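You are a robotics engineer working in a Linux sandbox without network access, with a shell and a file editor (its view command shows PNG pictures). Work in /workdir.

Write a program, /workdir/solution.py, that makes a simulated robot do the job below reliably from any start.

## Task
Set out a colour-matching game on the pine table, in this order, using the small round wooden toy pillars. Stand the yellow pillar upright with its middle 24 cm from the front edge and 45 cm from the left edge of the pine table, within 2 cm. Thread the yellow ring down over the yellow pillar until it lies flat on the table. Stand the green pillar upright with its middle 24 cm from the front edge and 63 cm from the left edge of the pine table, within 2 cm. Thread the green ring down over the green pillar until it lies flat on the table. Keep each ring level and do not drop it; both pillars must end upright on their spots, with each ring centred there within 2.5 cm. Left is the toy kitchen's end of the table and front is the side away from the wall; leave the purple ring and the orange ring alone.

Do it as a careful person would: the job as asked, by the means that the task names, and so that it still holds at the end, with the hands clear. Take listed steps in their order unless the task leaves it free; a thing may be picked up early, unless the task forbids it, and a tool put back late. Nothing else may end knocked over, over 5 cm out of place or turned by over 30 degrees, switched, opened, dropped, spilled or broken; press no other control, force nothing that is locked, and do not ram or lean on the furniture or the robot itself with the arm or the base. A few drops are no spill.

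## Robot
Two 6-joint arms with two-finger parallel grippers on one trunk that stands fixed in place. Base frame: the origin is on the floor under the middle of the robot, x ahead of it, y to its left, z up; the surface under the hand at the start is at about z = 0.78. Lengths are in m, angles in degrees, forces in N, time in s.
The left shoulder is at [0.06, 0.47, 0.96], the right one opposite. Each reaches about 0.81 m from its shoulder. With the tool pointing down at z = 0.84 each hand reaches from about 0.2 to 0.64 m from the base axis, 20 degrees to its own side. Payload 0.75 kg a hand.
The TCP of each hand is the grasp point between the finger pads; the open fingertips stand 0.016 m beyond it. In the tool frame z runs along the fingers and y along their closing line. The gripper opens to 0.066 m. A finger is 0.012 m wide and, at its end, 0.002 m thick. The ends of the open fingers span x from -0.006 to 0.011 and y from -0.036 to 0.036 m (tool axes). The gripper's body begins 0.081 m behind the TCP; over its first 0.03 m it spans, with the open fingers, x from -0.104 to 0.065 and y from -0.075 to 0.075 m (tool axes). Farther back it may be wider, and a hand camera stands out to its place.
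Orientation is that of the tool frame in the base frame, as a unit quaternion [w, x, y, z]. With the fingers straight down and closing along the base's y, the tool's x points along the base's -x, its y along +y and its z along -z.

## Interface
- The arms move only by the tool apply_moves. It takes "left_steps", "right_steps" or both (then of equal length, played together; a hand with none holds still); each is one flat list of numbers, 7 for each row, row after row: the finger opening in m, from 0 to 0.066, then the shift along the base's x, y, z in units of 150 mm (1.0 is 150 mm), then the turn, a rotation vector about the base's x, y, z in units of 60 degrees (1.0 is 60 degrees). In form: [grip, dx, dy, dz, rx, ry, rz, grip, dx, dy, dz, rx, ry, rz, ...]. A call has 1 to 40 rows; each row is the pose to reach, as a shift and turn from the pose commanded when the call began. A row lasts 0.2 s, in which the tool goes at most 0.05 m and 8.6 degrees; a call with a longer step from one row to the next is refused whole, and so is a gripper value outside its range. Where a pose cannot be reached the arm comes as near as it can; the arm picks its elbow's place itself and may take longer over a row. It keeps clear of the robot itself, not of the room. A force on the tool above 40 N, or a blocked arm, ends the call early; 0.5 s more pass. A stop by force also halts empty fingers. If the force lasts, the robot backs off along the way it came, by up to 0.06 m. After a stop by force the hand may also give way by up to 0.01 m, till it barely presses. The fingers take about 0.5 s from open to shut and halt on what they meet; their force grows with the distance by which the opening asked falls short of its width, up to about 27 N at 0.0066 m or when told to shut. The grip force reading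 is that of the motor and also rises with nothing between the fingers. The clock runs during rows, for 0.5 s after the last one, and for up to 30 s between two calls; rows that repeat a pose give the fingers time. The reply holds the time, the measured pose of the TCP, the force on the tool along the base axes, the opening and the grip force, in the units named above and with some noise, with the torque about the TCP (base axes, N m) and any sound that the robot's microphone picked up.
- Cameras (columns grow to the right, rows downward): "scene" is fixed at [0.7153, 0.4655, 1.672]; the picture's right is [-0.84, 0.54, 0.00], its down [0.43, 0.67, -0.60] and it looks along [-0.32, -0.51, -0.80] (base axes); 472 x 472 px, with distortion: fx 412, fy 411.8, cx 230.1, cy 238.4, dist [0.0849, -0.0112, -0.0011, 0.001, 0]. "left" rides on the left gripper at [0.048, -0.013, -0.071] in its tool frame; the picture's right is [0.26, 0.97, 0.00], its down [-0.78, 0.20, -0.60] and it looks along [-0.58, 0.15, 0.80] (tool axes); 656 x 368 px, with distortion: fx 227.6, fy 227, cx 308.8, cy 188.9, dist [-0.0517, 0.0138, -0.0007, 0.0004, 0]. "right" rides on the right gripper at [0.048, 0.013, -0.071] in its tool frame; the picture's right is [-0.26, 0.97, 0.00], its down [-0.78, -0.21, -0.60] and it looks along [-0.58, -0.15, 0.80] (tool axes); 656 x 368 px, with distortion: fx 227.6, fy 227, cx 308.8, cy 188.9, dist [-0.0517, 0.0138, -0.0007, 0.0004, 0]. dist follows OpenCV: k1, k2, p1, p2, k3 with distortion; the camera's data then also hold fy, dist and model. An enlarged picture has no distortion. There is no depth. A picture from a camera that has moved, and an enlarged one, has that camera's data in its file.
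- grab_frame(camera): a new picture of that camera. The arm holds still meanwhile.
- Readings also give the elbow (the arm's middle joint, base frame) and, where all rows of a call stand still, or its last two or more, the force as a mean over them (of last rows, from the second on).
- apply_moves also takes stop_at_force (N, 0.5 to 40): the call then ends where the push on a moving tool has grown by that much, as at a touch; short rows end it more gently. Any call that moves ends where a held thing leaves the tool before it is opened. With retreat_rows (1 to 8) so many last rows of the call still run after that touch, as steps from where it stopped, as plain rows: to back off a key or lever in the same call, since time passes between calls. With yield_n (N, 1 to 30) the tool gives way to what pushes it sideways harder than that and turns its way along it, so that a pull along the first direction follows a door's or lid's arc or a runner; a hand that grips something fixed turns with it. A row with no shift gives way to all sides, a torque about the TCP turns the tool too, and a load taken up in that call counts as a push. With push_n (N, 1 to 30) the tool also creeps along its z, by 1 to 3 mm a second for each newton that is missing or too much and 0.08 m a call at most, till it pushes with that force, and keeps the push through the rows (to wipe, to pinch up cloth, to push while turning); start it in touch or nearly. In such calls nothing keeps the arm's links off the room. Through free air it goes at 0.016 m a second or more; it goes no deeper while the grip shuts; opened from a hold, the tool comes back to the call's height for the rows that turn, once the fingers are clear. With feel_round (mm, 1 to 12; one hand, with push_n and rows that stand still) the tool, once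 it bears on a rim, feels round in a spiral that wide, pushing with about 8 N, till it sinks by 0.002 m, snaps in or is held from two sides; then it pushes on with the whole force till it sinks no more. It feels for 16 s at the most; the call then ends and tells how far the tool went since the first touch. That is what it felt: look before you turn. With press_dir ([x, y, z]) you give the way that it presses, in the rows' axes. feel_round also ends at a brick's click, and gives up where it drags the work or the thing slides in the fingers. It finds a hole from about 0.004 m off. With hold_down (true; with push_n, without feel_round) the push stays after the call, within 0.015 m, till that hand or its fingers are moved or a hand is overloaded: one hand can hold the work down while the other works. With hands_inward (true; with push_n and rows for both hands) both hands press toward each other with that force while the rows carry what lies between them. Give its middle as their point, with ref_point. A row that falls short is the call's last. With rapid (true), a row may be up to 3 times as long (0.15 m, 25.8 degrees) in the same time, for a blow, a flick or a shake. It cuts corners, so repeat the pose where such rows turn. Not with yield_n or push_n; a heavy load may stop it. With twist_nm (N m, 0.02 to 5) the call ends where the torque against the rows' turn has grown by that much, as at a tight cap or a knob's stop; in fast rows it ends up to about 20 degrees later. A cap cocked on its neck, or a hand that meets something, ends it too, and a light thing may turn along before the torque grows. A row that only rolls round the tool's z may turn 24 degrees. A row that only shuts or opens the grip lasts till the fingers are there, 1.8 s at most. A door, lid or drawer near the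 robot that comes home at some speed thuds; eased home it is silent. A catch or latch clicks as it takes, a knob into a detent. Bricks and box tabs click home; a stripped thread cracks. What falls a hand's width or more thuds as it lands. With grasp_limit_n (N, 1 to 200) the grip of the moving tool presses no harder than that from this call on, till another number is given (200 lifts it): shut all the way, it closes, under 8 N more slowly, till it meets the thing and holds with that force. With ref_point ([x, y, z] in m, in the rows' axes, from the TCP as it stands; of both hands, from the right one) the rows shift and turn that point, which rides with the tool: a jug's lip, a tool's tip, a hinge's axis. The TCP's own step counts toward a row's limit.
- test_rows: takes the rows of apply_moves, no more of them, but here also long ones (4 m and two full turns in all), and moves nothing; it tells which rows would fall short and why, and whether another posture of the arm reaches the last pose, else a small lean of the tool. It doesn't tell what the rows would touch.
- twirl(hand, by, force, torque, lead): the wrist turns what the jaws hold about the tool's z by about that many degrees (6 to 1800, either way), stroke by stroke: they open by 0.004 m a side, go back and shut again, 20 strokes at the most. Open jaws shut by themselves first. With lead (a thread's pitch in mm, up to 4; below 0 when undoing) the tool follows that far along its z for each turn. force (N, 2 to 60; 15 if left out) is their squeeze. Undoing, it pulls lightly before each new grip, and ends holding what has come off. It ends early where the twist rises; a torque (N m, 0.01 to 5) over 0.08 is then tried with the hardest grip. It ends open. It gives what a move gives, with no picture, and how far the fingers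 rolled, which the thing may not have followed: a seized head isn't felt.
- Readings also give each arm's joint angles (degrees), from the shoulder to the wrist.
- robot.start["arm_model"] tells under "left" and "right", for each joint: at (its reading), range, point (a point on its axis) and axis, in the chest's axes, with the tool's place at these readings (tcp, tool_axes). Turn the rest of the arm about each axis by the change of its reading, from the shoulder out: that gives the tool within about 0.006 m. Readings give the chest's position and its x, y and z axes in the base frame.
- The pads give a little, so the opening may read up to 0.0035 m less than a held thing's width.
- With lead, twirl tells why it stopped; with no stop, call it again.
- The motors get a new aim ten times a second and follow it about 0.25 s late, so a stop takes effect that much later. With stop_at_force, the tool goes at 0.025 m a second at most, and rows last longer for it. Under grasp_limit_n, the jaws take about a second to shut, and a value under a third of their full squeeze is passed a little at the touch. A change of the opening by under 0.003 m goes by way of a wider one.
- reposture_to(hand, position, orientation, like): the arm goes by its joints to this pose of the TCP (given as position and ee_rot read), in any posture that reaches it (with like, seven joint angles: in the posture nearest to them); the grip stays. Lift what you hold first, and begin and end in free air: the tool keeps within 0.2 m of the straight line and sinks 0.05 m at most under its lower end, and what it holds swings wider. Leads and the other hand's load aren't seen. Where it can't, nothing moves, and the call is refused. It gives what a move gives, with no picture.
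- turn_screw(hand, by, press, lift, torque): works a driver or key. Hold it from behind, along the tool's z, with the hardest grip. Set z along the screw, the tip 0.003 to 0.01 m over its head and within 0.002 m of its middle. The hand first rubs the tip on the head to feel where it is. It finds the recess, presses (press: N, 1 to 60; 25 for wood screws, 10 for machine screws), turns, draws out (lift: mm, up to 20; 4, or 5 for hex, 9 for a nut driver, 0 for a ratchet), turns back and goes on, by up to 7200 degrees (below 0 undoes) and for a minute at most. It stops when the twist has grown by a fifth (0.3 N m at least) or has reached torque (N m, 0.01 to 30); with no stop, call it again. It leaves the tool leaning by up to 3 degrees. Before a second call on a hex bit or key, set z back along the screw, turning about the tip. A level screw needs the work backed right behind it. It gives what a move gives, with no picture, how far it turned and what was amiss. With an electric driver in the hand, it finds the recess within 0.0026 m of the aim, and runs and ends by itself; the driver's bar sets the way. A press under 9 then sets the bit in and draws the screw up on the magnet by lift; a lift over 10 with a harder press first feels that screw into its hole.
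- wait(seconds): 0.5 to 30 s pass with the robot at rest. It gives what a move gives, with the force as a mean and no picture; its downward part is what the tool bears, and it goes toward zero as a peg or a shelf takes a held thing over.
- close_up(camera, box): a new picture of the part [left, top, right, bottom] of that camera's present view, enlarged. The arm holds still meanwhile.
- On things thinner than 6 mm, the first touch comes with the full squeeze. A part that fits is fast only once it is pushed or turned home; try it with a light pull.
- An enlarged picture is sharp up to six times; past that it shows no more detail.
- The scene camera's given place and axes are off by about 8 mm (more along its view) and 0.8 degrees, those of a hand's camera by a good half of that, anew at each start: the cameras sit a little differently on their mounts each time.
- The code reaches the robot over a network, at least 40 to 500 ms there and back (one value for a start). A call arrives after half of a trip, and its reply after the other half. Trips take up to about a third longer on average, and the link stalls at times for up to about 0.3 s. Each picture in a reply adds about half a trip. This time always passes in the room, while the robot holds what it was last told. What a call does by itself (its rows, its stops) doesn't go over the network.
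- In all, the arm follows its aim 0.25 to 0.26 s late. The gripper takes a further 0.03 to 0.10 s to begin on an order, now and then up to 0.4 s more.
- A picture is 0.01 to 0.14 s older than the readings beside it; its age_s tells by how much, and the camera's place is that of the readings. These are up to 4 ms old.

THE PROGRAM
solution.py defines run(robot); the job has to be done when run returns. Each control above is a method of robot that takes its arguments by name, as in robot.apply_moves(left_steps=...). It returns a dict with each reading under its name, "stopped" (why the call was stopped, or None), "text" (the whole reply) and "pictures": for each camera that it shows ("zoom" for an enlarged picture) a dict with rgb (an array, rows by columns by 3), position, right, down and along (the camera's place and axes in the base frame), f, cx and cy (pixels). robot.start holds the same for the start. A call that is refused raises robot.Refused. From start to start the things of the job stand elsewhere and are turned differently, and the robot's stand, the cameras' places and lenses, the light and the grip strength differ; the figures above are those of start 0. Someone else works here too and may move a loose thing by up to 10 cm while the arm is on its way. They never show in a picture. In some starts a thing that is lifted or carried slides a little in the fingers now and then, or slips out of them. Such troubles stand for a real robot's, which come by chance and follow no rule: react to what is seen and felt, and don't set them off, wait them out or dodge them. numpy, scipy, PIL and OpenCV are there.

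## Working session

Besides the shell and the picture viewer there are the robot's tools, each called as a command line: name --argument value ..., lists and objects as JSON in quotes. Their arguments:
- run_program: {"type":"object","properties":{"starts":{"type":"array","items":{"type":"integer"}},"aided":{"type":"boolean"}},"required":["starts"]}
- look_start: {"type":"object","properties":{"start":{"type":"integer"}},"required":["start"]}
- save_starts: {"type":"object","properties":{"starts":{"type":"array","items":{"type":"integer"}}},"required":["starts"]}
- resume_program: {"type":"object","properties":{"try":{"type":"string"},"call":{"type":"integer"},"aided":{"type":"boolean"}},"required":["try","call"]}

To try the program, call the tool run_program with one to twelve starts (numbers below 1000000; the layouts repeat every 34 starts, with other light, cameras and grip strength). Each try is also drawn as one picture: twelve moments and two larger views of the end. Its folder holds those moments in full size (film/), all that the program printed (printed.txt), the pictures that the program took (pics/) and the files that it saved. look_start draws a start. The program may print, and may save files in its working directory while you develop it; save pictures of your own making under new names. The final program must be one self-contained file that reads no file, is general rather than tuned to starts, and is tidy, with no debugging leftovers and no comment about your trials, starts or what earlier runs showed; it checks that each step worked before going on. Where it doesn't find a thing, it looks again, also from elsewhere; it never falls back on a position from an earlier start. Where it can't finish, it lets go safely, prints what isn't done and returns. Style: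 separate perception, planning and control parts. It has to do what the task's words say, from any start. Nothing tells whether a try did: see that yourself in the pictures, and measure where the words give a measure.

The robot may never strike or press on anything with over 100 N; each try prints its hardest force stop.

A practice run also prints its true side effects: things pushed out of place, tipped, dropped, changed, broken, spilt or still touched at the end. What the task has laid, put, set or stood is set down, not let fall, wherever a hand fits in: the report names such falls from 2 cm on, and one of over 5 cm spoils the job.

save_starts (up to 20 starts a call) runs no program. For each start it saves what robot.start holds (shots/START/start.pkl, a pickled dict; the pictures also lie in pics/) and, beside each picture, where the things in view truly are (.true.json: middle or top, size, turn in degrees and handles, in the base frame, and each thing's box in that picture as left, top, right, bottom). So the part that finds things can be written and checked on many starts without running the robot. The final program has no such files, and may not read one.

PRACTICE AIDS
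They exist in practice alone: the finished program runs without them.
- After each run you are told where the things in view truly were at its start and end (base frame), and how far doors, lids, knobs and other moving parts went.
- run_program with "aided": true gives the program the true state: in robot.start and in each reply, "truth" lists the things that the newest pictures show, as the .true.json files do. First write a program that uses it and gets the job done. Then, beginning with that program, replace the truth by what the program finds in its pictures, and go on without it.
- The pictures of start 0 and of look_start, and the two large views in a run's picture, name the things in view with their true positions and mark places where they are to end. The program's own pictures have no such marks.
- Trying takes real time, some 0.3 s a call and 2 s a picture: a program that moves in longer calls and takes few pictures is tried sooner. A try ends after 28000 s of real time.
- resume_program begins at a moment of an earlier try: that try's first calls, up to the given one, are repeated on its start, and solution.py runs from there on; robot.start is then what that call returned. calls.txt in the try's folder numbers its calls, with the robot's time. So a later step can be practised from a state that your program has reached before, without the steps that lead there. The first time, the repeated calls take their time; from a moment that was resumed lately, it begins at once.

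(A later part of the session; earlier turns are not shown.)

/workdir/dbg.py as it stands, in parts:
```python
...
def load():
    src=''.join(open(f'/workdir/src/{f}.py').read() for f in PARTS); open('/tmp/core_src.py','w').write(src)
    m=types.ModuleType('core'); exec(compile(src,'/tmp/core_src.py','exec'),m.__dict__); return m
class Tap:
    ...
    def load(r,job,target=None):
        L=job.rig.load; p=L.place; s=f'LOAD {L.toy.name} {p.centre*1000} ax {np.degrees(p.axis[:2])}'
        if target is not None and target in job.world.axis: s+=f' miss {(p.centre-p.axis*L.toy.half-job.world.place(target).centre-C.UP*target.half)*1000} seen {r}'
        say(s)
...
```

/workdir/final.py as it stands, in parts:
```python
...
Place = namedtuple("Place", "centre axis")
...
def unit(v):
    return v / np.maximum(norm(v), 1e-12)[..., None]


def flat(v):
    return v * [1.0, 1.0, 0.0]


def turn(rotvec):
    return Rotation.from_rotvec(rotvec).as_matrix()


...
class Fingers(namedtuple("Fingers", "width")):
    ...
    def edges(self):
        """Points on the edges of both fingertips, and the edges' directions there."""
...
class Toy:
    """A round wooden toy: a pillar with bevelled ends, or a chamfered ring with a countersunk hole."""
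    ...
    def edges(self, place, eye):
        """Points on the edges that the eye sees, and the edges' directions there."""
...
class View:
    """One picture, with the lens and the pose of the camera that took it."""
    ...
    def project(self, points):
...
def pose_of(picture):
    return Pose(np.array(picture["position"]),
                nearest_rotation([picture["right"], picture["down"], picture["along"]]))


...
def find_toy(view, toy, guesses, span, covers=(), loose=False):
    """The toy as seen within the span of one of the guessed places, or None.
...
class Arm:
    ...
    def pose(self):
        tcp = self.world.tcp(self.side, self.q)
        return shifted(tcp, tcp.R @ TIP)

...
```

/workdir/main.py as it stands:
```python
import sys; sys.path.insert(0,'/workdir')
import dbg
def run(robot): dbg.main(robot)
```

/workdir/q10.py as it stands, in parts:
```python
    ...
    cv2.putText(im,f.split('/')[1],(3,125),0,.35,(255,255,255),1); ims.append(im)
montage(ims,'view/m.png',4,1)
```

run_program --starts '[29,30,31,33]' --aided false

```text
start 29: the program ran to its end; ended at 258 s after 199 calls; force stops 0; side effects: none; picture: runs/036_start29/film.png
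truly, at the start (base frame, m): toy pillar middle [0.382, 0.131, 0.81], turned 85.0 degrees; pine table top [0.47, -0.195, 0.78], turned -90.0 degrees; stacking ring middle [0.435, 0.35, 0.793], turned 179.0 degrees; toy pillar middle [0.369, 0.067, 0.81], turned 123.0 degrees; stacking ring middle [0.459, -0.162, 0.793], turned 81.0 degrees; letter block X middle [0.486, -0.3, 0.799], turned -90.0 degrees; letter block V middle [0.556, -0.283, 0.799], turned -90.0 degrees; letter block W middle [0.386, -0.38, 0.799], turned -90.0 degrees; board book middle [0.646, -0.25, 0.788], turned -90.0 degrees; letter block Y middle [0.506, -0.38, 0.799], turned -90.0 degrees
truly, at the end (base frame, m): toy pillar middle [0.479, 0.164, 0.81], turned 115.0 degrees; pine table top [0.47, -0.195, 0.78], turned -90.0 degrees; stacking ring middle [0.48, 0.163, 0.793], turned 151.0 degrees; toy pillar middle [0.479, -0.013, 0.81], turned 110.0 degrees; stacking ring middle [0.479, -0.012, 0.793], turned 79.0 degrees; letter block W middle [0.386, -0.38, 0.799], turned -90.0 degrees; board book middle [0.426, -0.51, 0.788], turned -84.0 degrees; letter block Y middle [0.506, -0.38, 0.799], turned -90.0 degrees; letter block X middle [0.486, -0.3, 0.799], turned -90.0 degrees; letter block V middle [0.556, -0.283, 0.799], turned -90.0 degrees; wax crayon middle [0.59, -0.5, 0.786], turned -92.0 degrees; wax crayon middle [0.6, -0.47, 0.786], turned -87.0 degrees; wax crayon middle [0.58, -0.53, 0.786], turned -83.0 degrees; wax crayon middle [0.57, -0.56, 0.786], turned -87.0 degrees; wax crayon middle [0.56, -0.59, 0.786], turned -87.0 degrees; board book middle [0.646, -0.25, 0.788], turned -90.0 degrees

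start 30: the program ran to its end; ended at 269 s after 190 calls; force stops 0; side effects: none; picture: runs/036_start30/film.png
truly, at the start (base frame, m): toy pillar middle [0.311, 0.135, 0.81], turned 151.0 degrees; pine table top [0.42, -0.195, 0.78], turned -90.0 degrees; stacking ring middle [0.256, 0.248, 0.793], turned -115.0 degrees; toy pillar middle [0.316, 0.08, 0.81], turned 136.0 degrees; stacking ring middle [0.271, -0.147, 0.793], turned -114.0 degrees; letter block X middle [0.417, -0.3, 0.799], turned -90.0 degrees; letter block V middle [0.486, -0.283, 0.799], turned -90.0 degrees; board book middle [0.577, -0.25, 0.788], turned -90.0 degrees; letter block W middle [0.317, -0.38, 0.799], turned -90.0 degrees; letter block Y middle [0.437, -0.38, 0.799], turned -90.0 degrees; letter block I middle [0.729, -0.055, 0.803], turned -92.0 degrees; letter block E middle [0.729, 0.003, 0.803], turned -95.0 degrees; letter block M middle [0.729, -0.109, 0.803], turned -90.0 degrees; letter block A middle [0.729, 0.064, 0.803], turned -87.0 degrees; letter block R middle [0.729, -0.168, 0.803], turned -96.0 degrees
truly, at the end (base frame, m): toy pillar middle [0.43, 0.159, 0.81], turned -149.0 degrees; pine table top [0.42, -0.195, 0.78], turned -90.0 degrees; stacking ring middle [0.431, 0.16, 0.793], turned -138.0 degrees; toy pillar middle [0.43, -0.014, 0.81], turned 138.0 degrees; stacking ring middle [0.43, -0.013, 0.793], turned -120.0 degrees; letter block W middle [0.317, -0.38, 0.799], turned -90.0 degrees; letter block Y middle [0.437, -0.38, 0.799], turned -90.0 degrees; board book middle [0.357, -0.51, 0.788], turned -84.0 degrees; letter block X middle [0.417, -0.3, 0.799], turned -90.0 degrees; letter block V middle [0.486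, -0.283, 0.799], turned -90.0 degrees; wax crayon middle [0.55, -0.47, 0.786], turned -87.0 degrees; wax crayon middle [0.54, -0.5, 0.786], turned -92.0 degrees; wax crayon middle [0.53, -0.53, 0.786], turned -83.0 degrees; wax crayon middle [0.52, -0.56, 0.786], turned -87.0 degrees; wax crayon middle [0.51, -0.59, 0.786], turned -87.0 degrees; board book middle [0.577, -0.25, 0.788], turned -90.0 degrees

start 31: the program ran to its end; ended at 338 s after 243 calls; force stops 0; side effects: none; picture: runs/036_start31/film.png
truly, at the start (base frame, m): toy pillar middle [0.386, 0.085, 0.81], turned -135.0 degrees; pine table top [0.47, -0.245, 0.78], turned -90.0 degrees; stacking ring middle [0.418, 0.31, 0.793], turned -17.0 degrees; toy pillar middle [0.366, 0.012, 0.81], turned -35.0 degrees; stacking ring middle [0.402, -0.186, 0.793], turned -60.0 degrees; letter block X middle [0.467, -0.35, 0.799], turned -90.0 degrees; letter block W middle [0.367, -0.43, 0.799], turned -90.0 degrees
truly, at the end (base frame, m): toy pillar middle [0.495, 0.096, 0.81], turned -119.0 degrees; pine table top [0.47, -0.245, 0.78], turned -90.0 degrees; stacking ring middle [0.499, 0.092, 0.846], turned -42.0 degrees; toy pillar middle [0.366, 0.012, 0.81], turned -35.0 degrees; stacking ring middle [0.402, -0.186, 0.793], turned -60.0 degrees; letter block W middle [0.367, -0.43, 0.799], turned -90.0 degrees; letter block X middle [0.467, -0.35, 0.799], turned -90.0 degrees; letter block Y middle [0.487, -0.43, 0.799], turned -90.0 degrees; board book middle [0.407, -0.56, 0.788], turned -84.0 degrees; letter block V middle [0.537, -0.333, 0.799], turned -90.0 degrees; wax crayon middle [0.6, -0.52, 0.786], turned -87.0 degrees; wax crayon middle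 [0.59, -0.55, 0.786], turned -92.0 degrees; wax crayon middle [0.58, -0.58, 0.786], turned -83.0 degrees; wax crayon middle [0.57, -0.61, 0.786], turned -87.0 degrees; board book middle [0.627, -0.3, 0.788], turned -90.0 degrees; wax crayon middle [0.56, -0.64, 0.786], turned -87.0 degrees
Setback: a move was cut short (stopped in row 8 (left hand): the held thing left the tool; the commanded pose is now the measured one).
Setback: the yellow ring is not found.
Setback: the yellow pillar is not found.
Setback: the yellow pillar is not found.
Setback: the yellow pillar is not found.
Setback: the yellow pillar is not found.
Not done: the yellow pillar is not seen upright on its spot.
Not done: the yellow ring is not seen lying round its pillar.
Not done: the green pillar is not seen upright on its spot.
Not done: the green ring is not seen lying round its pillar.

start 33: the program ran to its end; ended at 218 s after 172 calls; force stops 0; side effects: none; picture: runs/036_start33/film.png
truly, at the start (base frame, m): toy pillar middle [0.281, 0.099, 0.81], turned -64.0 degrees; pine table top [0.47, -0.245, 0.78], turned -90.0 degrees; stacking ring middle [0.28, 0.277, 0.793], turned -36.0 degrees; toy pillar middle [0.274, 0.032, 0.81], turned -101.0 degrees; stacking ring middle [0.368, -0.104, 0.793], turned -78.0 degrees; letter block V middle [0.436, -0.333, 0.799], turned -90.0 degrees; letter block X middle [0.366, -0.35, 0.799], turned -90.0 degrees; board book middle [0.526, -0.3, 0.788], turned -90.0 degrees; letter block Y middle [0.386, -0.43, 0.799], turned -90.0 degrees; letter block W middle [0.266, -0.43, 0.799], turned -90.0 degrees
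truly, at the end (base frame, m): toy pillar middle [0.478, 0.112, 0.81], turned -21.0 degrees; pine table top [0.47, -0.245, 0.78], turned -90.0 degrees; stacking ring middle [0.479, 0.111, 0.793], turned 12.0 degrees; toy pillar middle [0.485, -0.058, 0.81], turned -114.0 degrees; stacking ring middle [0.485, -0.058, 0.793], turned -79.0 degrees; letter block W middle [0.266, -0.43, 0.799], turned -90.0 degrees; letter block X middle [0.366, -0.35, 0.799], turned -90.0 degrees; letter block Y middle [0.386, -0.43, 0.799], turned -90.0 degrees; letter block V middle [0.436, -0.333, 0.799], turned -90.0 degrees; board book middle [0.306, -0.56, 0.788], turned -84.0 degrees; board book middle [0.526, -0.3, 0.788], turned -90.0 degrees; wax crayon middle [0.6, -0.52, 0.786], turned -87.0 degrees; wax crayon middle [0.59, -0.55, 0.786], turned -92.0 degrees; wax crayon middle [0.58, -0.58, 0.786], turned -83.0 degrees; wax crayon middle [0.57, -0.61, 0.786], turned -87.0 degrees; wax crayon middle [0.56, -0.64, 0.786], turned -87.0 degrees
```

View /workdir/runs/036_start31/film.png

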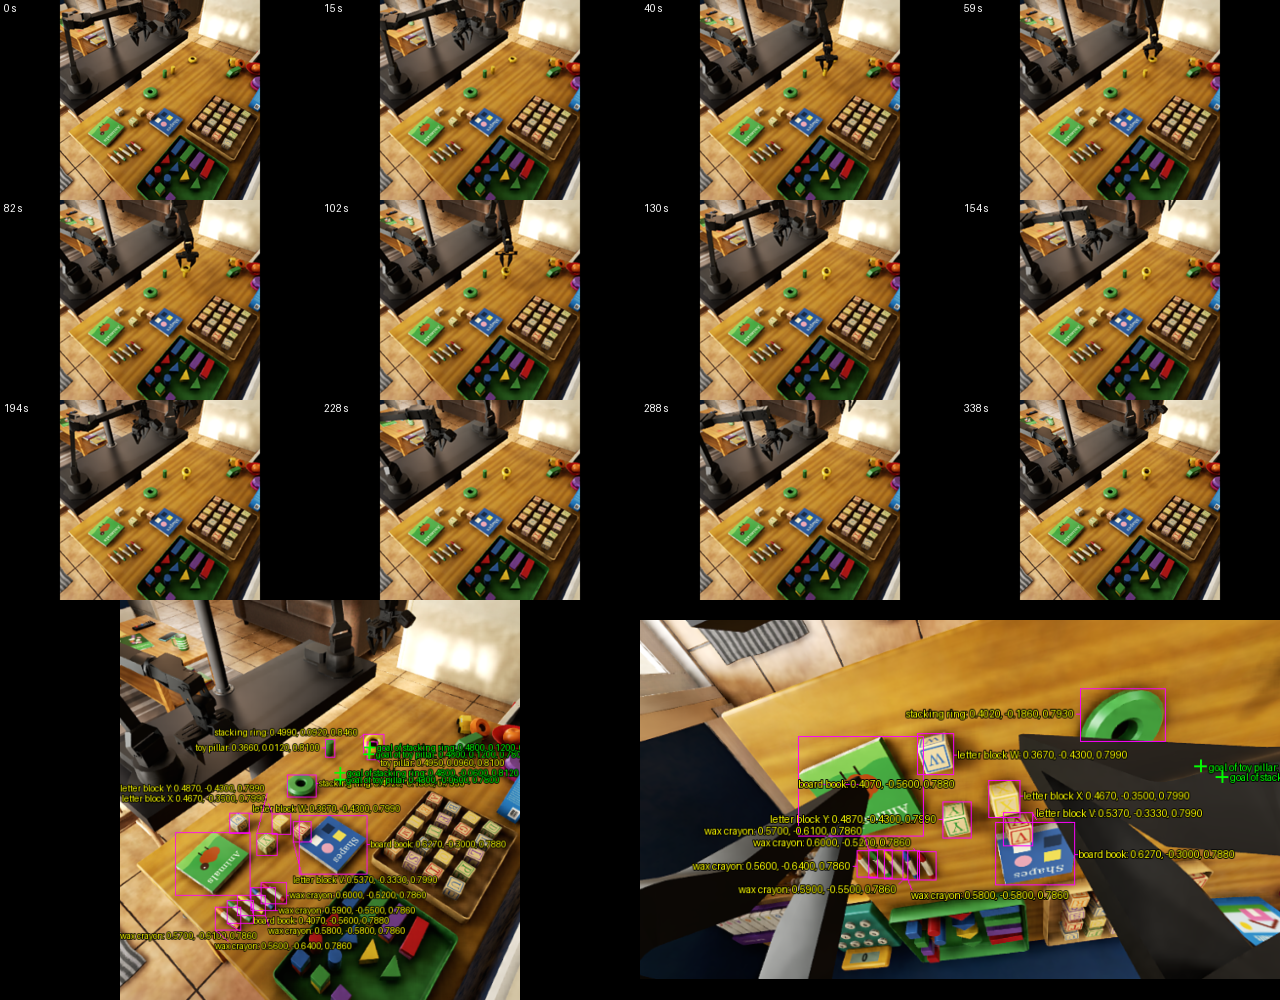

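```bash
cd /workdir && ls runs/036_start31 runs/036_start31/pics | head -150; sed -n 50,125p runs/036_start31/calls.txt | cut -c1-170
```

```text
runs/036_start31:
calls.txt
film
film.png
pics
printed.txt
solution.py

runs/036_start31/pics:
000_left.json
000_left.png
000_right.json
000_right.png
000_scene.json
000_scene.png
005_zoom.json
005_zoom.png
006_zoom.json
006_zoom.png
007_left.json
007_left.png
008_right.json
008_right.png
009_zoom.json
009_zoom.png
011_left.json
011_left.png
012_right.json
012_right.png
014_zoom.json
014_zoom.png
015_zoom.json
015_zoom.png
016_zoom.json
016_zoom.png
018_left.json
018_left.png
019_right.json
019_right.png
023_left.json
023_left.png
025_zoom.json
025_zoom.png
030_zoom.json
030_zoom.png
032_zoom.json
032_zoom.png
037_zoom.json
037_zoom.png
042_zoom.json
042_zoom.png
048_zoom.json
048_zoom.png
051_left.json
051_left.png
053_zoom.json
053_zoom.png
057_zoom.json
057_zoom.png
063_zoom.json
063_zoom.png
067_zoom.json
067_zoom.png
070_zoom.json
070_zoom.png
072_zoom.json
072_zoom.png
074_zoom.json
074_zoom.png
077_zoom.json
077_zoom.png
079_zoom.json
079_zoom.png
082_zoom.json
082_zoom.png
084_zoom.json
084_zoom.png
086_zoom.json
086_zoom.png
089_zoom.json
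089_zoom.png
091_zoom.json
091_zoom.png
106_left.json
106_left.png
107_right.json
107_right.png
108_zoom.json
108_zoom.png
109_zoom.json
109_zoom.png
110_zoom.json
110_zoom.png
111_zoom.json
111_zoom.png
112_zoom.json
112_zoom.png
115_left.json
115_left.png
116_right.json
116_right.png
117_zoom.json
117_zoom.png
118_zoom.json
118_zoom.png
119_zoom.json
119_zoom.png
120_zoom.json
120_zoom.png
123_left.json
123_left.png
124_right.json
124_right.png
125_zoom.json
125_zoom.png
126_zoom.json
126_zoom.png
127_zoom.json
127_zoom.png
128_zoom.json
128_zoom.png
131_left.json
131_left.png
132_right.json
132_right.png
134_left.json
134_left.png
135_right.json
135_right.png
136_zoom.json
136_zoom.png
138_zoom.json
138_zoom.png
139_zoom.json
139_zoom.png
140_zoom.json
140_zoom.png
142_left.json
142_left.png
143_right.json
143_right.png
144_zoom.json
144_zoom.png
146_zoom.json
146_zoom.png
152_left.json
152_left.png
153_right.json
153_right.png
155_zoom.json
50 65.5 s apply_moves
51 67.5 s apply_moves
52 67.6 s close_up
53 70.9 s apply_moves
54 73.8 s apply_moves
55 73.9 s close_up
56 76.9 s apply_moves
57 77.0 s close_up
58 79.4 s apply_moves
59 79.5 s close_up
60 81.9 s apply_moves
61 82.0 s close_up
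62 84.1 s apply_moves
63 84.2 s close_up
64 86.4 s apply_moves
65 86.5 s close_up
66 89.1 s apply_moves
67 89.2 s close_up
68 91.3 s apply_moves
69 91.4 s close_up
70 93.6 s apply_moves
71 93.8 s close_up
72 95.7 s apply_moves
73 95.8 s close_up
74 98.8 s apply_moves
75 98.9 s close_up
76 101.6 s apply_moves
77 102.4 s reposture_to
78 103.2 s reposture_to
79 104.4 s wait
80 105.6 s apply_moves
81 107.2 s apply_moves
82 108.8 s apply_moves
83 110.5 s apply_moves
84 111.3 s reposture_to
85 112.1 s reposture_to
86 115.8 s apply_moves
87 115.9 s grab_frame
88 116.1 s grab_frame
89 117.2 s close_up
90 117.5 s close_up
91 118.1 s close_up
92 118.4 s close_up
93 120.0 s close_up
94 123.8 s apply_moves
95 123.9 s grab_frame
96 124.1 s grab_frame
97 124.8 s close_up
98 125.0 s close_up
99 125.6 s close_up
100 125.8 s close_up
101 130.4 s apply_moves
102 130.5 s grab_frame
103 130.7 s grab_frame
104 131.7 s close_up
105 132.0 s close_up
106 132.5 s close_up
107 132.8 s close_up
108 138.3 s apply_moves
109 138.5 s grab_frame
110 138.7 s grab_frame
111 144.7 s apply_moves
112 144.8 s grab_frame
113 145.0 s grab_frame
114 145.9 s close_up
115 146.2 s close_up
116 146.9 s close_up
117 147.2 s close_up
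118 153.1 s apply_moves
119 153.3 s grab_frame
120 153.4 s grab_frame
121 154.3 s close_up
122 154.5 s close_up
123 156.0 s wait
124 157.7 s apply_moves
125 158.5 s reposture_to
```

```bash
cd /workdir && cat > mz.py <<'E'
import sys,glob,cv2,numpy as np
run=glob.glob(f'runs/{sys.argv[1]}*')[0]; cols=int(sys.argv[2]); w=int(sys.argv[3]); ims=[]
for n in sys.argv[4:]:
    f=glob.glob(f'{run}/pics/{int(n):03d}_*.png')[0]; im=cv2.imread(f); s=w/max(im.shape[:2]); im=cv2.resize(im,None,fx=s,fy=s,interpolation=cv2.INTER_AREA)
    c=np.zeros((w,w,3),np.uint8); c[:im.shape[0],:im.shape[1]]=im; cv2.putText(c,n,(4,16),0,.6,(255,255,255),2); ims.append(c)
while len(ims)%cols: ims.append(np.zeros_like(ims[0]))
cv2.imwrite('view/m.png',np.vstack([np.hstack(ims[i:i+cols]) for i in range(0,len(ims),cols)]))
E
python3 mz.py 036_start31 4 330 63 67 70 72 74 77 79 82 84 86 89 91 108 109 110 117
```

```text
(no output)
```

View /workdir/view/m.png

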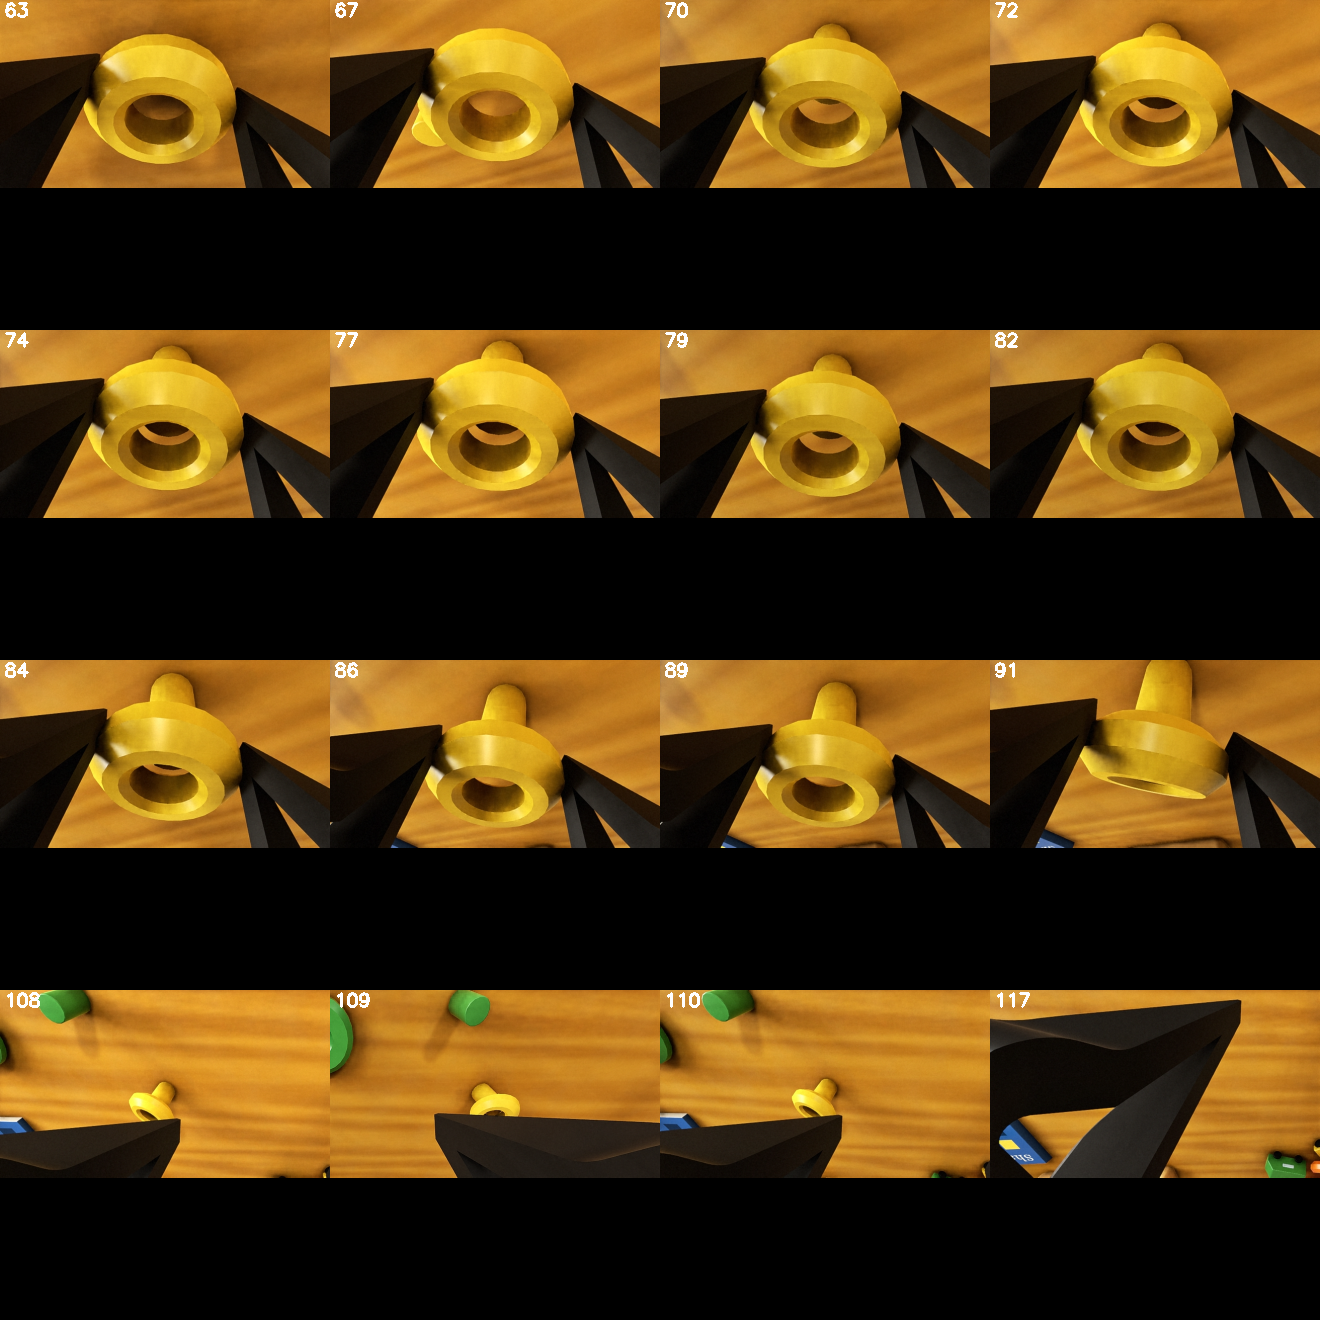

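```bash
cd /workdir && cp main.py solution.py && python3 - <<'E'
import json,numpy as np
np.set_printoptions(suppress=True,precision=1,linewidth=200)
for n in (63,67,70,72,74,77,79,82,84,86,89,91):
    j=json.load(open(f'runs/036_start31/pics/{n:03d}_zoom.json'))
    print(n,np.array(j['position'])*1000,np.degrees(np.arcsin(np.array(j['along']))))
print(j.keys())
E
```

```text
63 [354.5 331.9 882.4] [ 41.8 -10.9 -46.2]
67 [400.6 222.8 947.6] [ 35.  -22.9 -46.1]
70 [422.8 152.1 945.3] [ 33.8 -23.6 -46.7]
72 [424.7 152.1 937.2] [ 34.  -23.9 -46.4]
74 [425.  151.8 932.2] [ 34.2 -24.  -46.1]
77 [424.2 154.  930.7] [ 35.7 -25.  -43.9]
79 [422.1 154.1 938. ] [ 35.4 -24.8 -44.3]
82 [423.6 153.7 930.7] [ 35.4 -24.9 -44.2]
84 [424.2 153.7 929.1] [ 35.7 -25.1 -43.9]
86 [418.8 163.2 926.3] [ 39.4 -28.3 -37.6]
89 [417.8 164.4 926.7] [ 40.1 -28.4 -36.8]
91 [417.6 164.  919.9] [ 40.2 -28.5 -36.6]
dict_keys(['position', 'right', 'down', 'along', 'f', 'cx', 'cy', 'age_s'])
```

run_program --starts '[31]' --aided true

```text
start 31: the program ran to its end; ended at 258 s after 192 calls; force stops 0; side effects: none; picture: runs/037_start31/film.png
truly, at the start (base frame, m): toy pillar middle [0.386, 0.085, 0.81], turned -135.0 degrees; pine table top [0.47, -0.245, 0.78], turned -90.0 degrees; stacking ring middle [0.418, 0.31, 0.793], turned -17.0 degrees; toy pillar middle [0.366, 0.012, 0.81], turned -35.0 degrees; stacking ring middle [0.402, -0.186, 0.793], turned -60.0 degrees; letter block X middle [0.467, -0.35, 0.799], turned -90.0 degrees; letter block W middle [0.367, -0.43, 0.799], turned -90.0 degrees
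truly, at the end (base frame, m): toy pillar middle [0.481, 0.11, 0.81], turned -118.0 degrees; pine table top [0.47, -0.245, 0.78], turned -90.0 degrees; stacking ring middle [0.482, 0.11, 0.793], turned -59.0 degrees; toy pillar middle [0.482, -0.064, 0.81], turned -50.0 degrees; stacking ring middle [0.482, -0.064, 0.793], turned -59.0 degrees; letter block W middle [0.367, -0.43, 0.799], turned -90.0 degrees; letter block X middle [0.467, -0.35, 0.799], turned -90.0 degrees; letter block Y middle [0.487, -0.43, 0.799], turned -90.0 degrees; board book middle [0.407, -0.56, 0.788], turned -84.0 degrees; letter block V middle [0.537, -0.333, 0.799], turned -90.0 degrees; wax crayon middle [0.6, -0.52, 0.786], turned -87.0 degrees; wax crayon middle [0.59, -0.55, 0.786], turned -92.0 degrees; wax crayon middle [0.58, -0.58, 0.786], turned -83.0 degrees; wax crayon middle [0.57, -0.61, 0.786], turned -87.0 degrees; board book middle [0.627, -0.3, 0.788], turned -90.0 degrees; wax crayon middle [0.56, -0.64, 0.786], turned -87.0 degrees
dips [3, 6] calls 193 time 257.9 cpu 27
```

```bash
cd /workdir && cat > off.py <<'E'
import dbg,json,cv2,glob,numpy as np,sys
C=dbg.load()
def pic(run,n):
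    f=glob.glob(f'runs/{run}*/pics/{n:03d}_*.png')[0]; j=json.load(open(f[:-3]+'json')); j['rgb']=cv2.imread(f)[...,::-1].copy(); return j
def draw(v,toy,pl,im,col):
    p,_=toy.edges(C.Place(pl.centre,pl.axis),v.pose.p)
    for u in v.project(p): cv2.circle(im,tuple(int(x) for x in u*16),16,col,-1,cv2.LINE_AA,4)
E
cat > f31.py <<'E'
from off import *
ring=C.Toy('yellow','ring',.0348,.026); pil=C.Toy('yellow','pillar',.01475,.06)
g=C.Place(np.array([.48,.11,.865]),C.UP); gp=C.Place(np.array([.48,.11,.81]),C.UP); ims=[]
for n in (70,72,74,77,79,82,84,86,89,91):
    j=pic('036_start31',n); v=C.View(j,C.pose_of(j)); fits=[]
    for dz in (0,-.008,.008,-.016):
      for tx in (0,10,-10,20,-20,30):
        ax=C.turn(np.cross(C.UP,C.unit(C.flat(v.pose.R[:,2])))*np.radians(tx))@C.UP
        f=C.find_toy(v,ring,[C.Place(g.centre+C.UP*dz,ax)],.012,(),True)
        if f: fits.append(f)
      if fits and max(f.sharp for f in fits)>.55: break
    f=max(fits,key=lambda f:f.sharp); g=C.Place(f.centre,f.axis)
    fits=[]
    for dz in (0,.008,-.008):
      for tx in (0,10,-10,20):
        ax=C.turn(np.cross(C.UP,C.unit(C.flat(v.pose.R[:,2])))*np.radians(tx))@C.UP
        fits+=filter(None,[C.find_toy(v,pil,[C.Place(gp.centre+C.UP*dz,ax)],.012,[(ring,g)],True)])
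    p=max(fits,key=lambda f:f.sharp,default=None)
    im=j['rgb'][...,::-1].copy(); draw(v,ring,f,im,(255,0,0))
    if p: draw(v,pil,p,im,(0,0,255))
    cv2.putText(im,str(n),(4,20),0,.8,(255,255,255),2); ims.append(im)
    print(n,'ring',f.centre*1000,np.degrees(f.axis[:2]),round(f.sharp,2),'incam',(f.centre-v.pose.p)@v.pose.R*1000,np.degrees(np.arcsin(f.axis@v.pose.R)),'pil',p and (p.centre*1000,np.degrees(p.axis[:2]),round(p.sharp,2)))
cv2.imwrite('view/m.png',np.vstack([np.hstack(ims[i:i+2]) for i in (4,6,8)]))
E
python3 f31.py
```

```text
70 ring [474.8 109.  871.3] [3.7 6.2] 0.88 incam [ -4.1  -2.7 100.1] [ -1.1  43.2 -46.8] pil (array([472.7, 103.1, 816.4]), array([4.1, 6.5]), np.float64(1.0))
72 ring [477.  108.6 863.6] [3.4 6.5] 0.87 incam [ -4.1  -2.7 100.1] [ -1.   43.1 -46.9] pil (array([472.9, 104.3, 817.7]), array([3.1, 6.8]), np.float64(1.0))
74 ring [477.7 108.  858.8] [4.6 5.5] 0.85 incam [ -4.1  -2.7 100.3] [ -1.5  44.9 -45.1] pil (array([473.4, 104.8, 817.5]), array([2.8, 6.8]), np.float64(1.0))
77 ring [479.1 108.6 860. ] [3.1 7. ] 0.87 incam [ -4.1  -2.7 100.2] [ -1.6  44.9 -45. ] pil (array([474.2, 105.4, 818.7]), array([2.4, 7.3]), np.float64(1.0))
79 ring [476.6 109.  866.7] [3.3 6.5] 0.82 incam [ -4.1  -2.7 100.3] [ -1.6  44.9 -45.1] pil (array([473.4, 104.6, 819. ]), array([2.6, 7.2]), np.float64(1.0))
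82 ring [478.  108.5 859.5] [3.3 6.6] 0.88 incam [ -4.1  -2.7 100.2] [ -1.6  44.9 -45. ] pil (array([474.5, 105.2, 818.1]), array([2.8, 7.2]), np.float64(1.0))
84 ring [482.1 106.5 858.3] [7.  0.9] 0.82 incam [ -4.2  -0.3 102.8] [ -4.9  51.  -38.5] pil (array([476.8, 105.1, 817.7]), array([5.8, 7.8]), np.float64(1.0))
86 ring [482.7 110.4 864.1] [3.5 6.2] 0.81 incam [ -4.3   0.2 103.6] [ -5.   51.4 -38.2] pil (array([477.1, 107.7, 821.2]), array([1.9, 7.3]), np.float64(1.0))
89 ring [482.7 111.4 865.6] [2.8 6.6] 0.83 incam [ -4.3   0.1 103.6] [ -5.   51.4 -38.1] pil (array([477.4, 108. , 821.4]), array([2.1, 7.2]), np.float64(1.0))
91 ring [485.5 107.3 854. ] [ 21.1 -10.8] 0.74 incam [ -5.1  -1.6 110.2] [-11.2  73.2 -12.4] pil (array([478.3, 108.3, 820.7]), array([2.3, 6.7]), np.float64(0.69))
```

View /workdir/view/m.png

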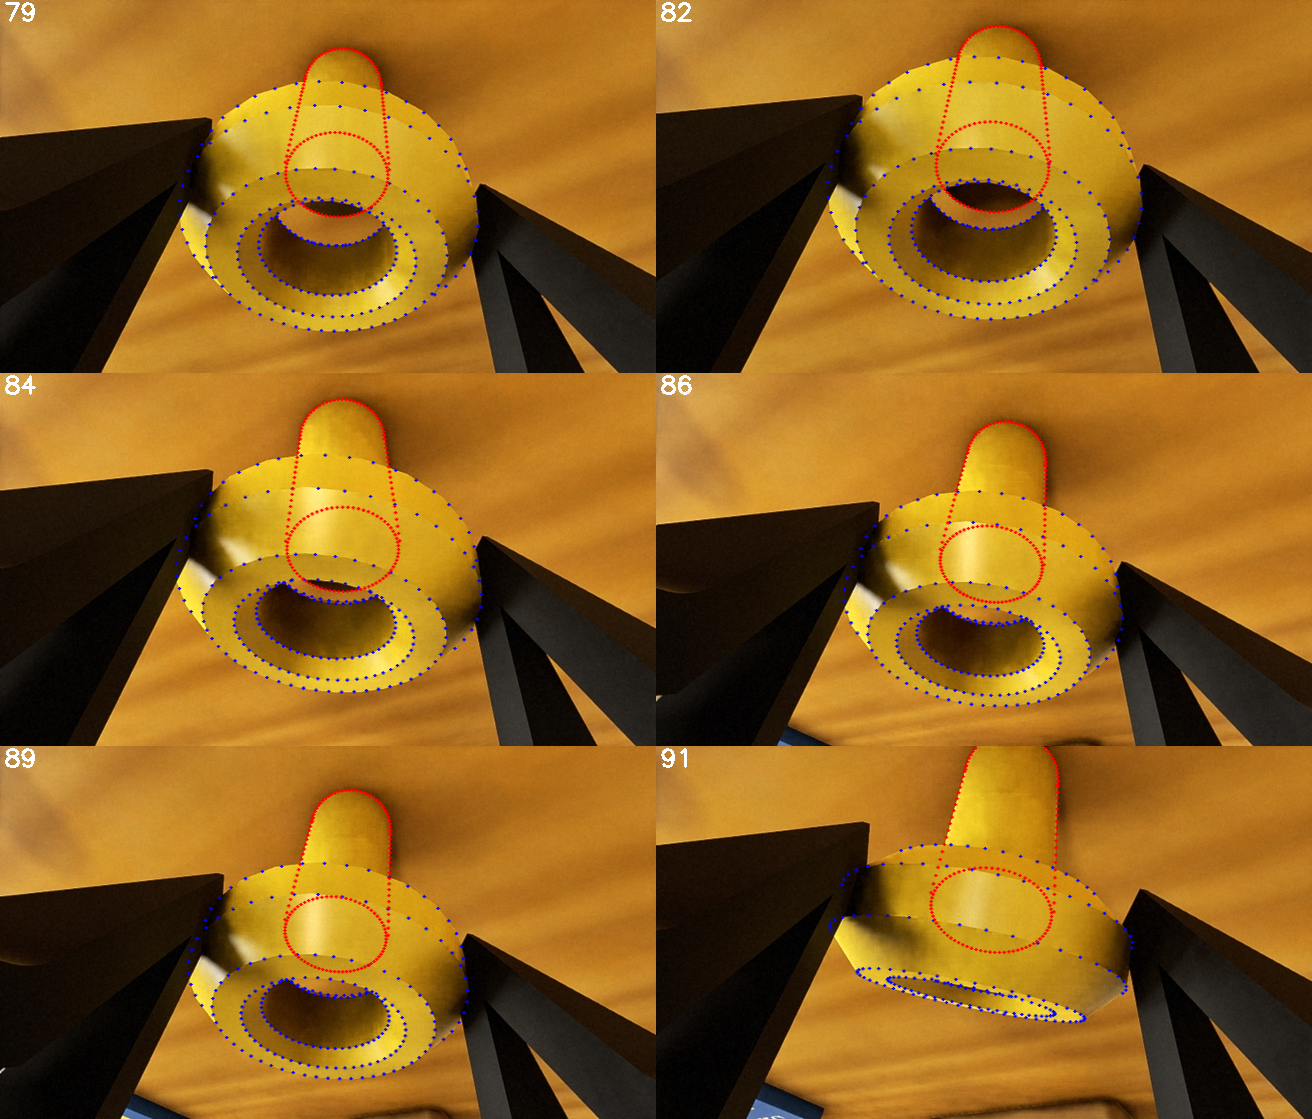

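```bash
cd /workdir && cat q11.py; cat q12.py; python3 q11.py yellow 035_start12 035_start6 037 | head -70
```

```text
"""start_onto steps, compact"""
import sys,glob,re,numpy as np
np.set_printoptions(precision=1,suppress=True,linewidth=200,sign=' ')
col=sys.argv[1]
for f in sorted(sum([glob.glob(f'runs/{a}/trace.txt') or glob.glob(f'runs/{a}*/trace.txt') for a in sys.argv[2:]],[])):
    T=open(f).read()
    for part in T.split(f'== start_onto {col}')[1:]:
        part=part.split('==')[0]; print(f.split('/')[1]); sees=[]; pil=[]
        for l in part.splitlines():
            V=lambda s:[np.array(x.split(),float) for x in re.findall(r'\[([^\]t]*)\]',s)]
            if ' move ' in l: v=V(l); tz=v[0][2]; e=' '.join(str(x) for x in v[1::3]); sees=[]; pil=[]
            if f'see {col} ring' in l: v=V(l); sees.append(v[0])
            if f'see {col} pillar' in l: v=V(l); pil.append(v[0])
            if 'LOAD' in l:
                v=V(l); print(l.split()[0][1:],'H' if 'miss' in l else 'D',f'{tz:.0f}',e,'ring',v[0]-[0,0,853],'ax',v[1],('miss '+str(v[2][:2])) if len(v)>2 else '','dLR',sees[0]-sees[-1] if len(sees)>1 else '',pil[0]-pil[-1] if len(pil)>1 else '')
"""blocked dips per insertion"""
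import sys,glob,re,numpy as np
for col in ('yellow','green'):
  for run in sys.argv[1:]:
    out=[]
    for f in sorted(glob.glob(f'runs/{run}*/trace.txt')):
        for part in open(f).read().split(f'== start_onto {col}')[1:]:
            part=part.split('==')[0]; Z=[np.array(re.findall(r'\[([^\]t]*)\]',l)[0].split(),float)[2] for l in part.splitlines() if ' move ' in l][1:]
            d=np.diff(Z); out.append(f"{f.split('start')[1].split('/')[0]}:{(d>4).sum()}/{len(Z)}")
    print(col,run,*out)
035_start12
54 D 859 [ 0.4  0.6 -0.2] ring [ 417.5  115.7   13.8] ax [ 0.1 -0. ]  dLR  
56 H 857 [ 0.4 -0.8 -0.7] ring [ 491.1  105.1   13.1] ax [ 0.1  0.3] miss [-0.1 -1.8] dLR  
58 H 849 [-0.1 -0.9  2. ] ring [ 490.5  105.9    6.4] ax [-0.2  0.4] miss [-0.4 -1.1] dLR  
60 D 842 [ 1.  -1.6  3.1] ring [491.9 105.7  -0.1] ax [ 0.2 -0.1]  dLR  
62 H 849 [ 1.8 -1.2  0.7] ring [ 491.9  105.8    5.2] ax [ 0.3 -0.5] miss [ 0.8 -1. ] dLR  
64 H 849 [ 0.2  0.3  0.1] ring [ 490.5  107.4    4.6] ax [ 0.   0.1] miss [-0.5  0.4] dLR  
66 D 842 [-1.2  1.  -1.8] ring [491.4 106.2  -3.2] ax [-9.5  9.1]  dLR  
68 H 852 [ 0.1 -0.5 -2.3] ring [ 491.   106.7    2.5] ax [-0.3  0.3] miss [ 0.4 -0.5] dLR  
70 D 844 [-0.1 -0.  -1.5] ring [490.  107.5  -4.4] ax [-0. -0.]  dLR  
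72 D 838 [-1.   0.6 -0.4] ring [489.1 107.9  -9.9] ax [ 0.1 -0.1]  dLR  
035_start6
80 D 860 [ 0.3  0.4 -0.1] ring [ 412.6  240.1   14.5] ax [-0.6  0.2]  dLR  
82 H 858 [ 0.9  0.1 -0.2] ring [ 437.2  166.9   11.7] ax [ 0.   0.1] miss [ 0.7 -0.5] dLR  
84 H 850 [ 0.5 -0.5  0.6] ring [ 436.6  166.5    5.6] ax [-0.1  0.2] miss [ 0.3 -1. ] dLR  
86 D 843 [ 1.4 -0.7  1.6] ring [438.6 165.9  -1.7] ax [ 2.1 -2.3]  dLR  
88 H 849 [ 0.7  0.6 -0.3] ring [ 436.6  167.8    3.5] ax [ 0.  -0.3] miss [ 0.3  0.4] dLR  
90 D 842 [ 0.3  0.7 -1.2] ring [437.1 167.6  -3.7] ax [-3.7  2.6]  dLR  
92 D 837 [ 0.  -0.6  0.2] ring [436.5 166.9  -8.6] ax [ 0.2  0.2]  dLR  
037_start31
58 D 860 [ 1.6  0.6  0.5] ring [ 467.   194.8   15.1] ax [-0.  0.]  dLR  
60 H 858 [ 0.2  1.1 -0.5] ring [ 484.1  122.3   11.2] ax [ 0.3 -0.2] miss [-0.9  1.5] dLR  
62 H 850 [ 0.8  0.2 -0. ] ring [ 485.9  120.8    4.2] ax [-0.1 -0. ] miss [ 1.1 -0.1] dLR  
64 D 843 [ 1.7 -1.1  3. ] ring [486.8 119.6  -0.3] ax [-0.1  0.1]  dLR  
66 H 850 [ 0.6 -0.   1.3] ring [ 485.2  121.1    5.6] ax [ 0.1 -0.1] miss [ 0.3 -0. ] dLR  
68 D 843 [-0.1 -0.8  1.3] ring [485.1 120.1  -1.8] ax [ 0.   0.1]  dLR  
70 D 840 [-0.3 -0.4  0.2] ring [484.3 120.4  -6.2] ax [ 0.   0.2]  dLR  
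```

```bash
cd /workdir && awk '/== start_onto/{f=1} f{print} /== release/{if(f)exit}' runs/037_start31/trace.txt | cut -c1-200
```

```text
[56 t76] == start_onto yellow pillar
[57 t79] move l [454.5 203.3 860.2] e [1.6 0.6 0.5] r 0.2 w 64.4 F [-2  1 -9]
[58 t79]    see yellow ring [467.  194.8 868.1] ax [-0.  0.] hue 0.99 sh 0.89 sup 201/205/212 sd [0.3 0.3 0.4] d [ 0.  -0.1 -0.1] err [ 5. 10.  1.] true tilt 0
[58 t79] LOAD yellow ring [467.  194.8 868.1] ax [-0.  0.]
[59 t82] move l [473.5 130.  858.2] e [ 0.2  1.1 -0.5] r 0.1 w 64.4 F [-17  13  -2]
[60 t82]    see yellow ring [485.1 121.7 864.7] ax [0.1 0. ] hue 1.00 sh 0.87 sup 199/206/212 sd [0.3 0.3 0.4] d [-0. -0. -0.] err [ 7. 10.  1.] true tilt 0
[60 t82]    see yellow pillar [485.4 120.5 811.7] ax [-0.7  0.8] hue 1.00 sh 1.00 sup 41/41/41 sd [1.8 1.2 3.4] d [ 0.9 -0.4  1.7] err [ 6. 10.  2.] true tilt 0
[60 t82] LOAD yellow ring [484.1 122.3 864.2] ax [ 0.3 -0.2] miss [-0.9  1.5 11.2] seen True
[61 t85] move l [474.  130.  850.3] e [ 0.8  0.2 -0. ] r 0.2 w 64.4 F [ 5 -3  5]
[62 t85]    see yellow ring [485.8 120.7 857.2] ax [-0.1  0. ] hue 1.00 sh 0.88 sup 197/206/212 sd [0.3 0.3 0.4] d [-0. -0.  0.] err [ 6. 10.  0.] true tilt 0
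[62 t85]    see yellow pillar [484.3 121.1 810.7] ax [-0.4  0.4] hue 1.00 sh 1.00 sup 46/46/46 sd [1.8 1.2 3.3] d [-0.6  0.3  0.7] err [ 5. 10.  1.] true tilt 0
[62 t85] LOAD yellow ring [485.9 120.8 857.2] ax [-0.1 -0. ] miss [ 1.1 -0.1  4.2] seen True
[63 t87] move l [473.9 130.1 842.8] e [ 1.7 -1.1  3. ] r 0.4 w 64.4 F [ 6 -6  9]
[64 t87]    see yellow ring [486.8 119.6 852.7] ax [-0.1  0.1] hue 1.00 sh 0.88 sup 200/206/212 sd [0.3 0.3 0.4] d [ 0.1 -0.  -0. ] err [ 6. 10. -0.] true tilt 0
[64 t87] LOAD yellow ring [486.8 119.6 852.7] ax [-0.1  0.1]
[65 t90] move l [473.8 130.3 850.4] e [ 0.6 -0.   1.3] r 0.1 w 64.4 F [ 9 -6 -6]
[66 t90]    see yellow ring [485.7 121.  859. ] ax [-0.  0.] hue 1.00 sh 0.88 sup 197/207/212 sd [0.3 0.3 0.4] d [-0.  0. -0.] err [ 6. 11.  0.] true tilt 0
[66 t90]    see yellow pillar [484.9 121.4 811.4] ax [-0.4  0.4] hue 1.00 sh 1.00 sup 46/46/46 sd [1.8 1.2 3.3] d [0.1 0.5 1.4] err [ 6. 10.  1.] true tilt 0
[66 t90] LOAD yellow ring [485.2 121.1 858.6] ax [ 0.1 -0.1] miss [ 0.3 -0.   5.6] seen True
[67 t92] move l [473.8 130.4 842.9] e [-0.1 -0.8  1.3] r 0.2 w 64.4 F [ 4 -4  6]
[68 t92]    see yellow ring [485.1 120.1 851.2] ax [0.  0.1] hue 1.00 sh 0.90 sup 201/206/211 sd [0.3 0.3 0.4] d [ 0.  0. -0.] err [ 5. 10. -1.] true tilt 0
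[68 t92] LOAD yellow ring [485.1 120.1 851.2] ax [0.  0.1]
[69 t94] move l [473.8 130.4 839.5] e [-0.3 -0.4  0.2] r 0.1 w 64.4 F [ 2 -2  4]
[70 t94]    see yellow ring [484.3 120.4 846.8] ax [0.  0.2] hue 1.00 sh 0.89 sup 199/205/211 sd [0.3 0.3 0.4] d [ 0. -0. -0.] err [ 5. 10. -0.] true tilt 0
[70 t94] LOAD yellow ring [484.3 120.4 846.8] ax [0.  0.2]
[70 t94] == lower
[71 t97] move l [473.9 130.4 824. ] e [1.  0.3 0.6] r 0.2 w 64.4 F [ 3 -2  5]
[72 t97]    see yellow ring [485.9 121.  831.6] ax [-0.1  0. ] hue 1.00 sh 0.79 sup 182/189/211 sd [0.3 0.3 0.4] d [-0.  0.  0.] err [ 5. 10. -0.] true tilt 0
[72 t97] LOAD yellow ring [485.9 121.  831.6] ax [-0.1  0. ]
[73 t100] move l [473.9 130.4 808.8] e [-0.3 -0.  -1.3] r 0.2 w 64.4 F [ 2 -1  5]
[74 t100]    see yellow ring [484.5 120.9 814.5] ax [ 0.2 -0.2] hue 0.99 sh 0.87 sup 119/122/126 sd [0.3 0.3 0.3] d [-0.   0.   0.1] err [ 5. 10. -0.] true tilt 0
[74 t100] LOAD yellow ring [484.5 120.9 814.5] ax [ 0.2 -0.2]
[75 t103] move l [474.  130.3 791.6] e [ 0.4 -1.2 -0.1] r 0.2 w 64.4 F [ 4 -2  5]
[76 t103]    see yellow ring [485.3 119.6 798.7] ax [0.  0.1] hue 1.00 sh 0.91 sup 106/109/113 sd [0.3 0.2 0.3] d [0. 0. 0.] err [ 4. 10. -0.] true tilt 0
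[76 t103] LOAD yellow ring [485.3 119.6 798.7] ax [0.  0.1]
[77 t105] move l [474.  130.3 783.1] e [ 1.3 -1.4  2.2] r 0.4 w 64.4 F [ 3 -3  9]
[77 t105] == release
```

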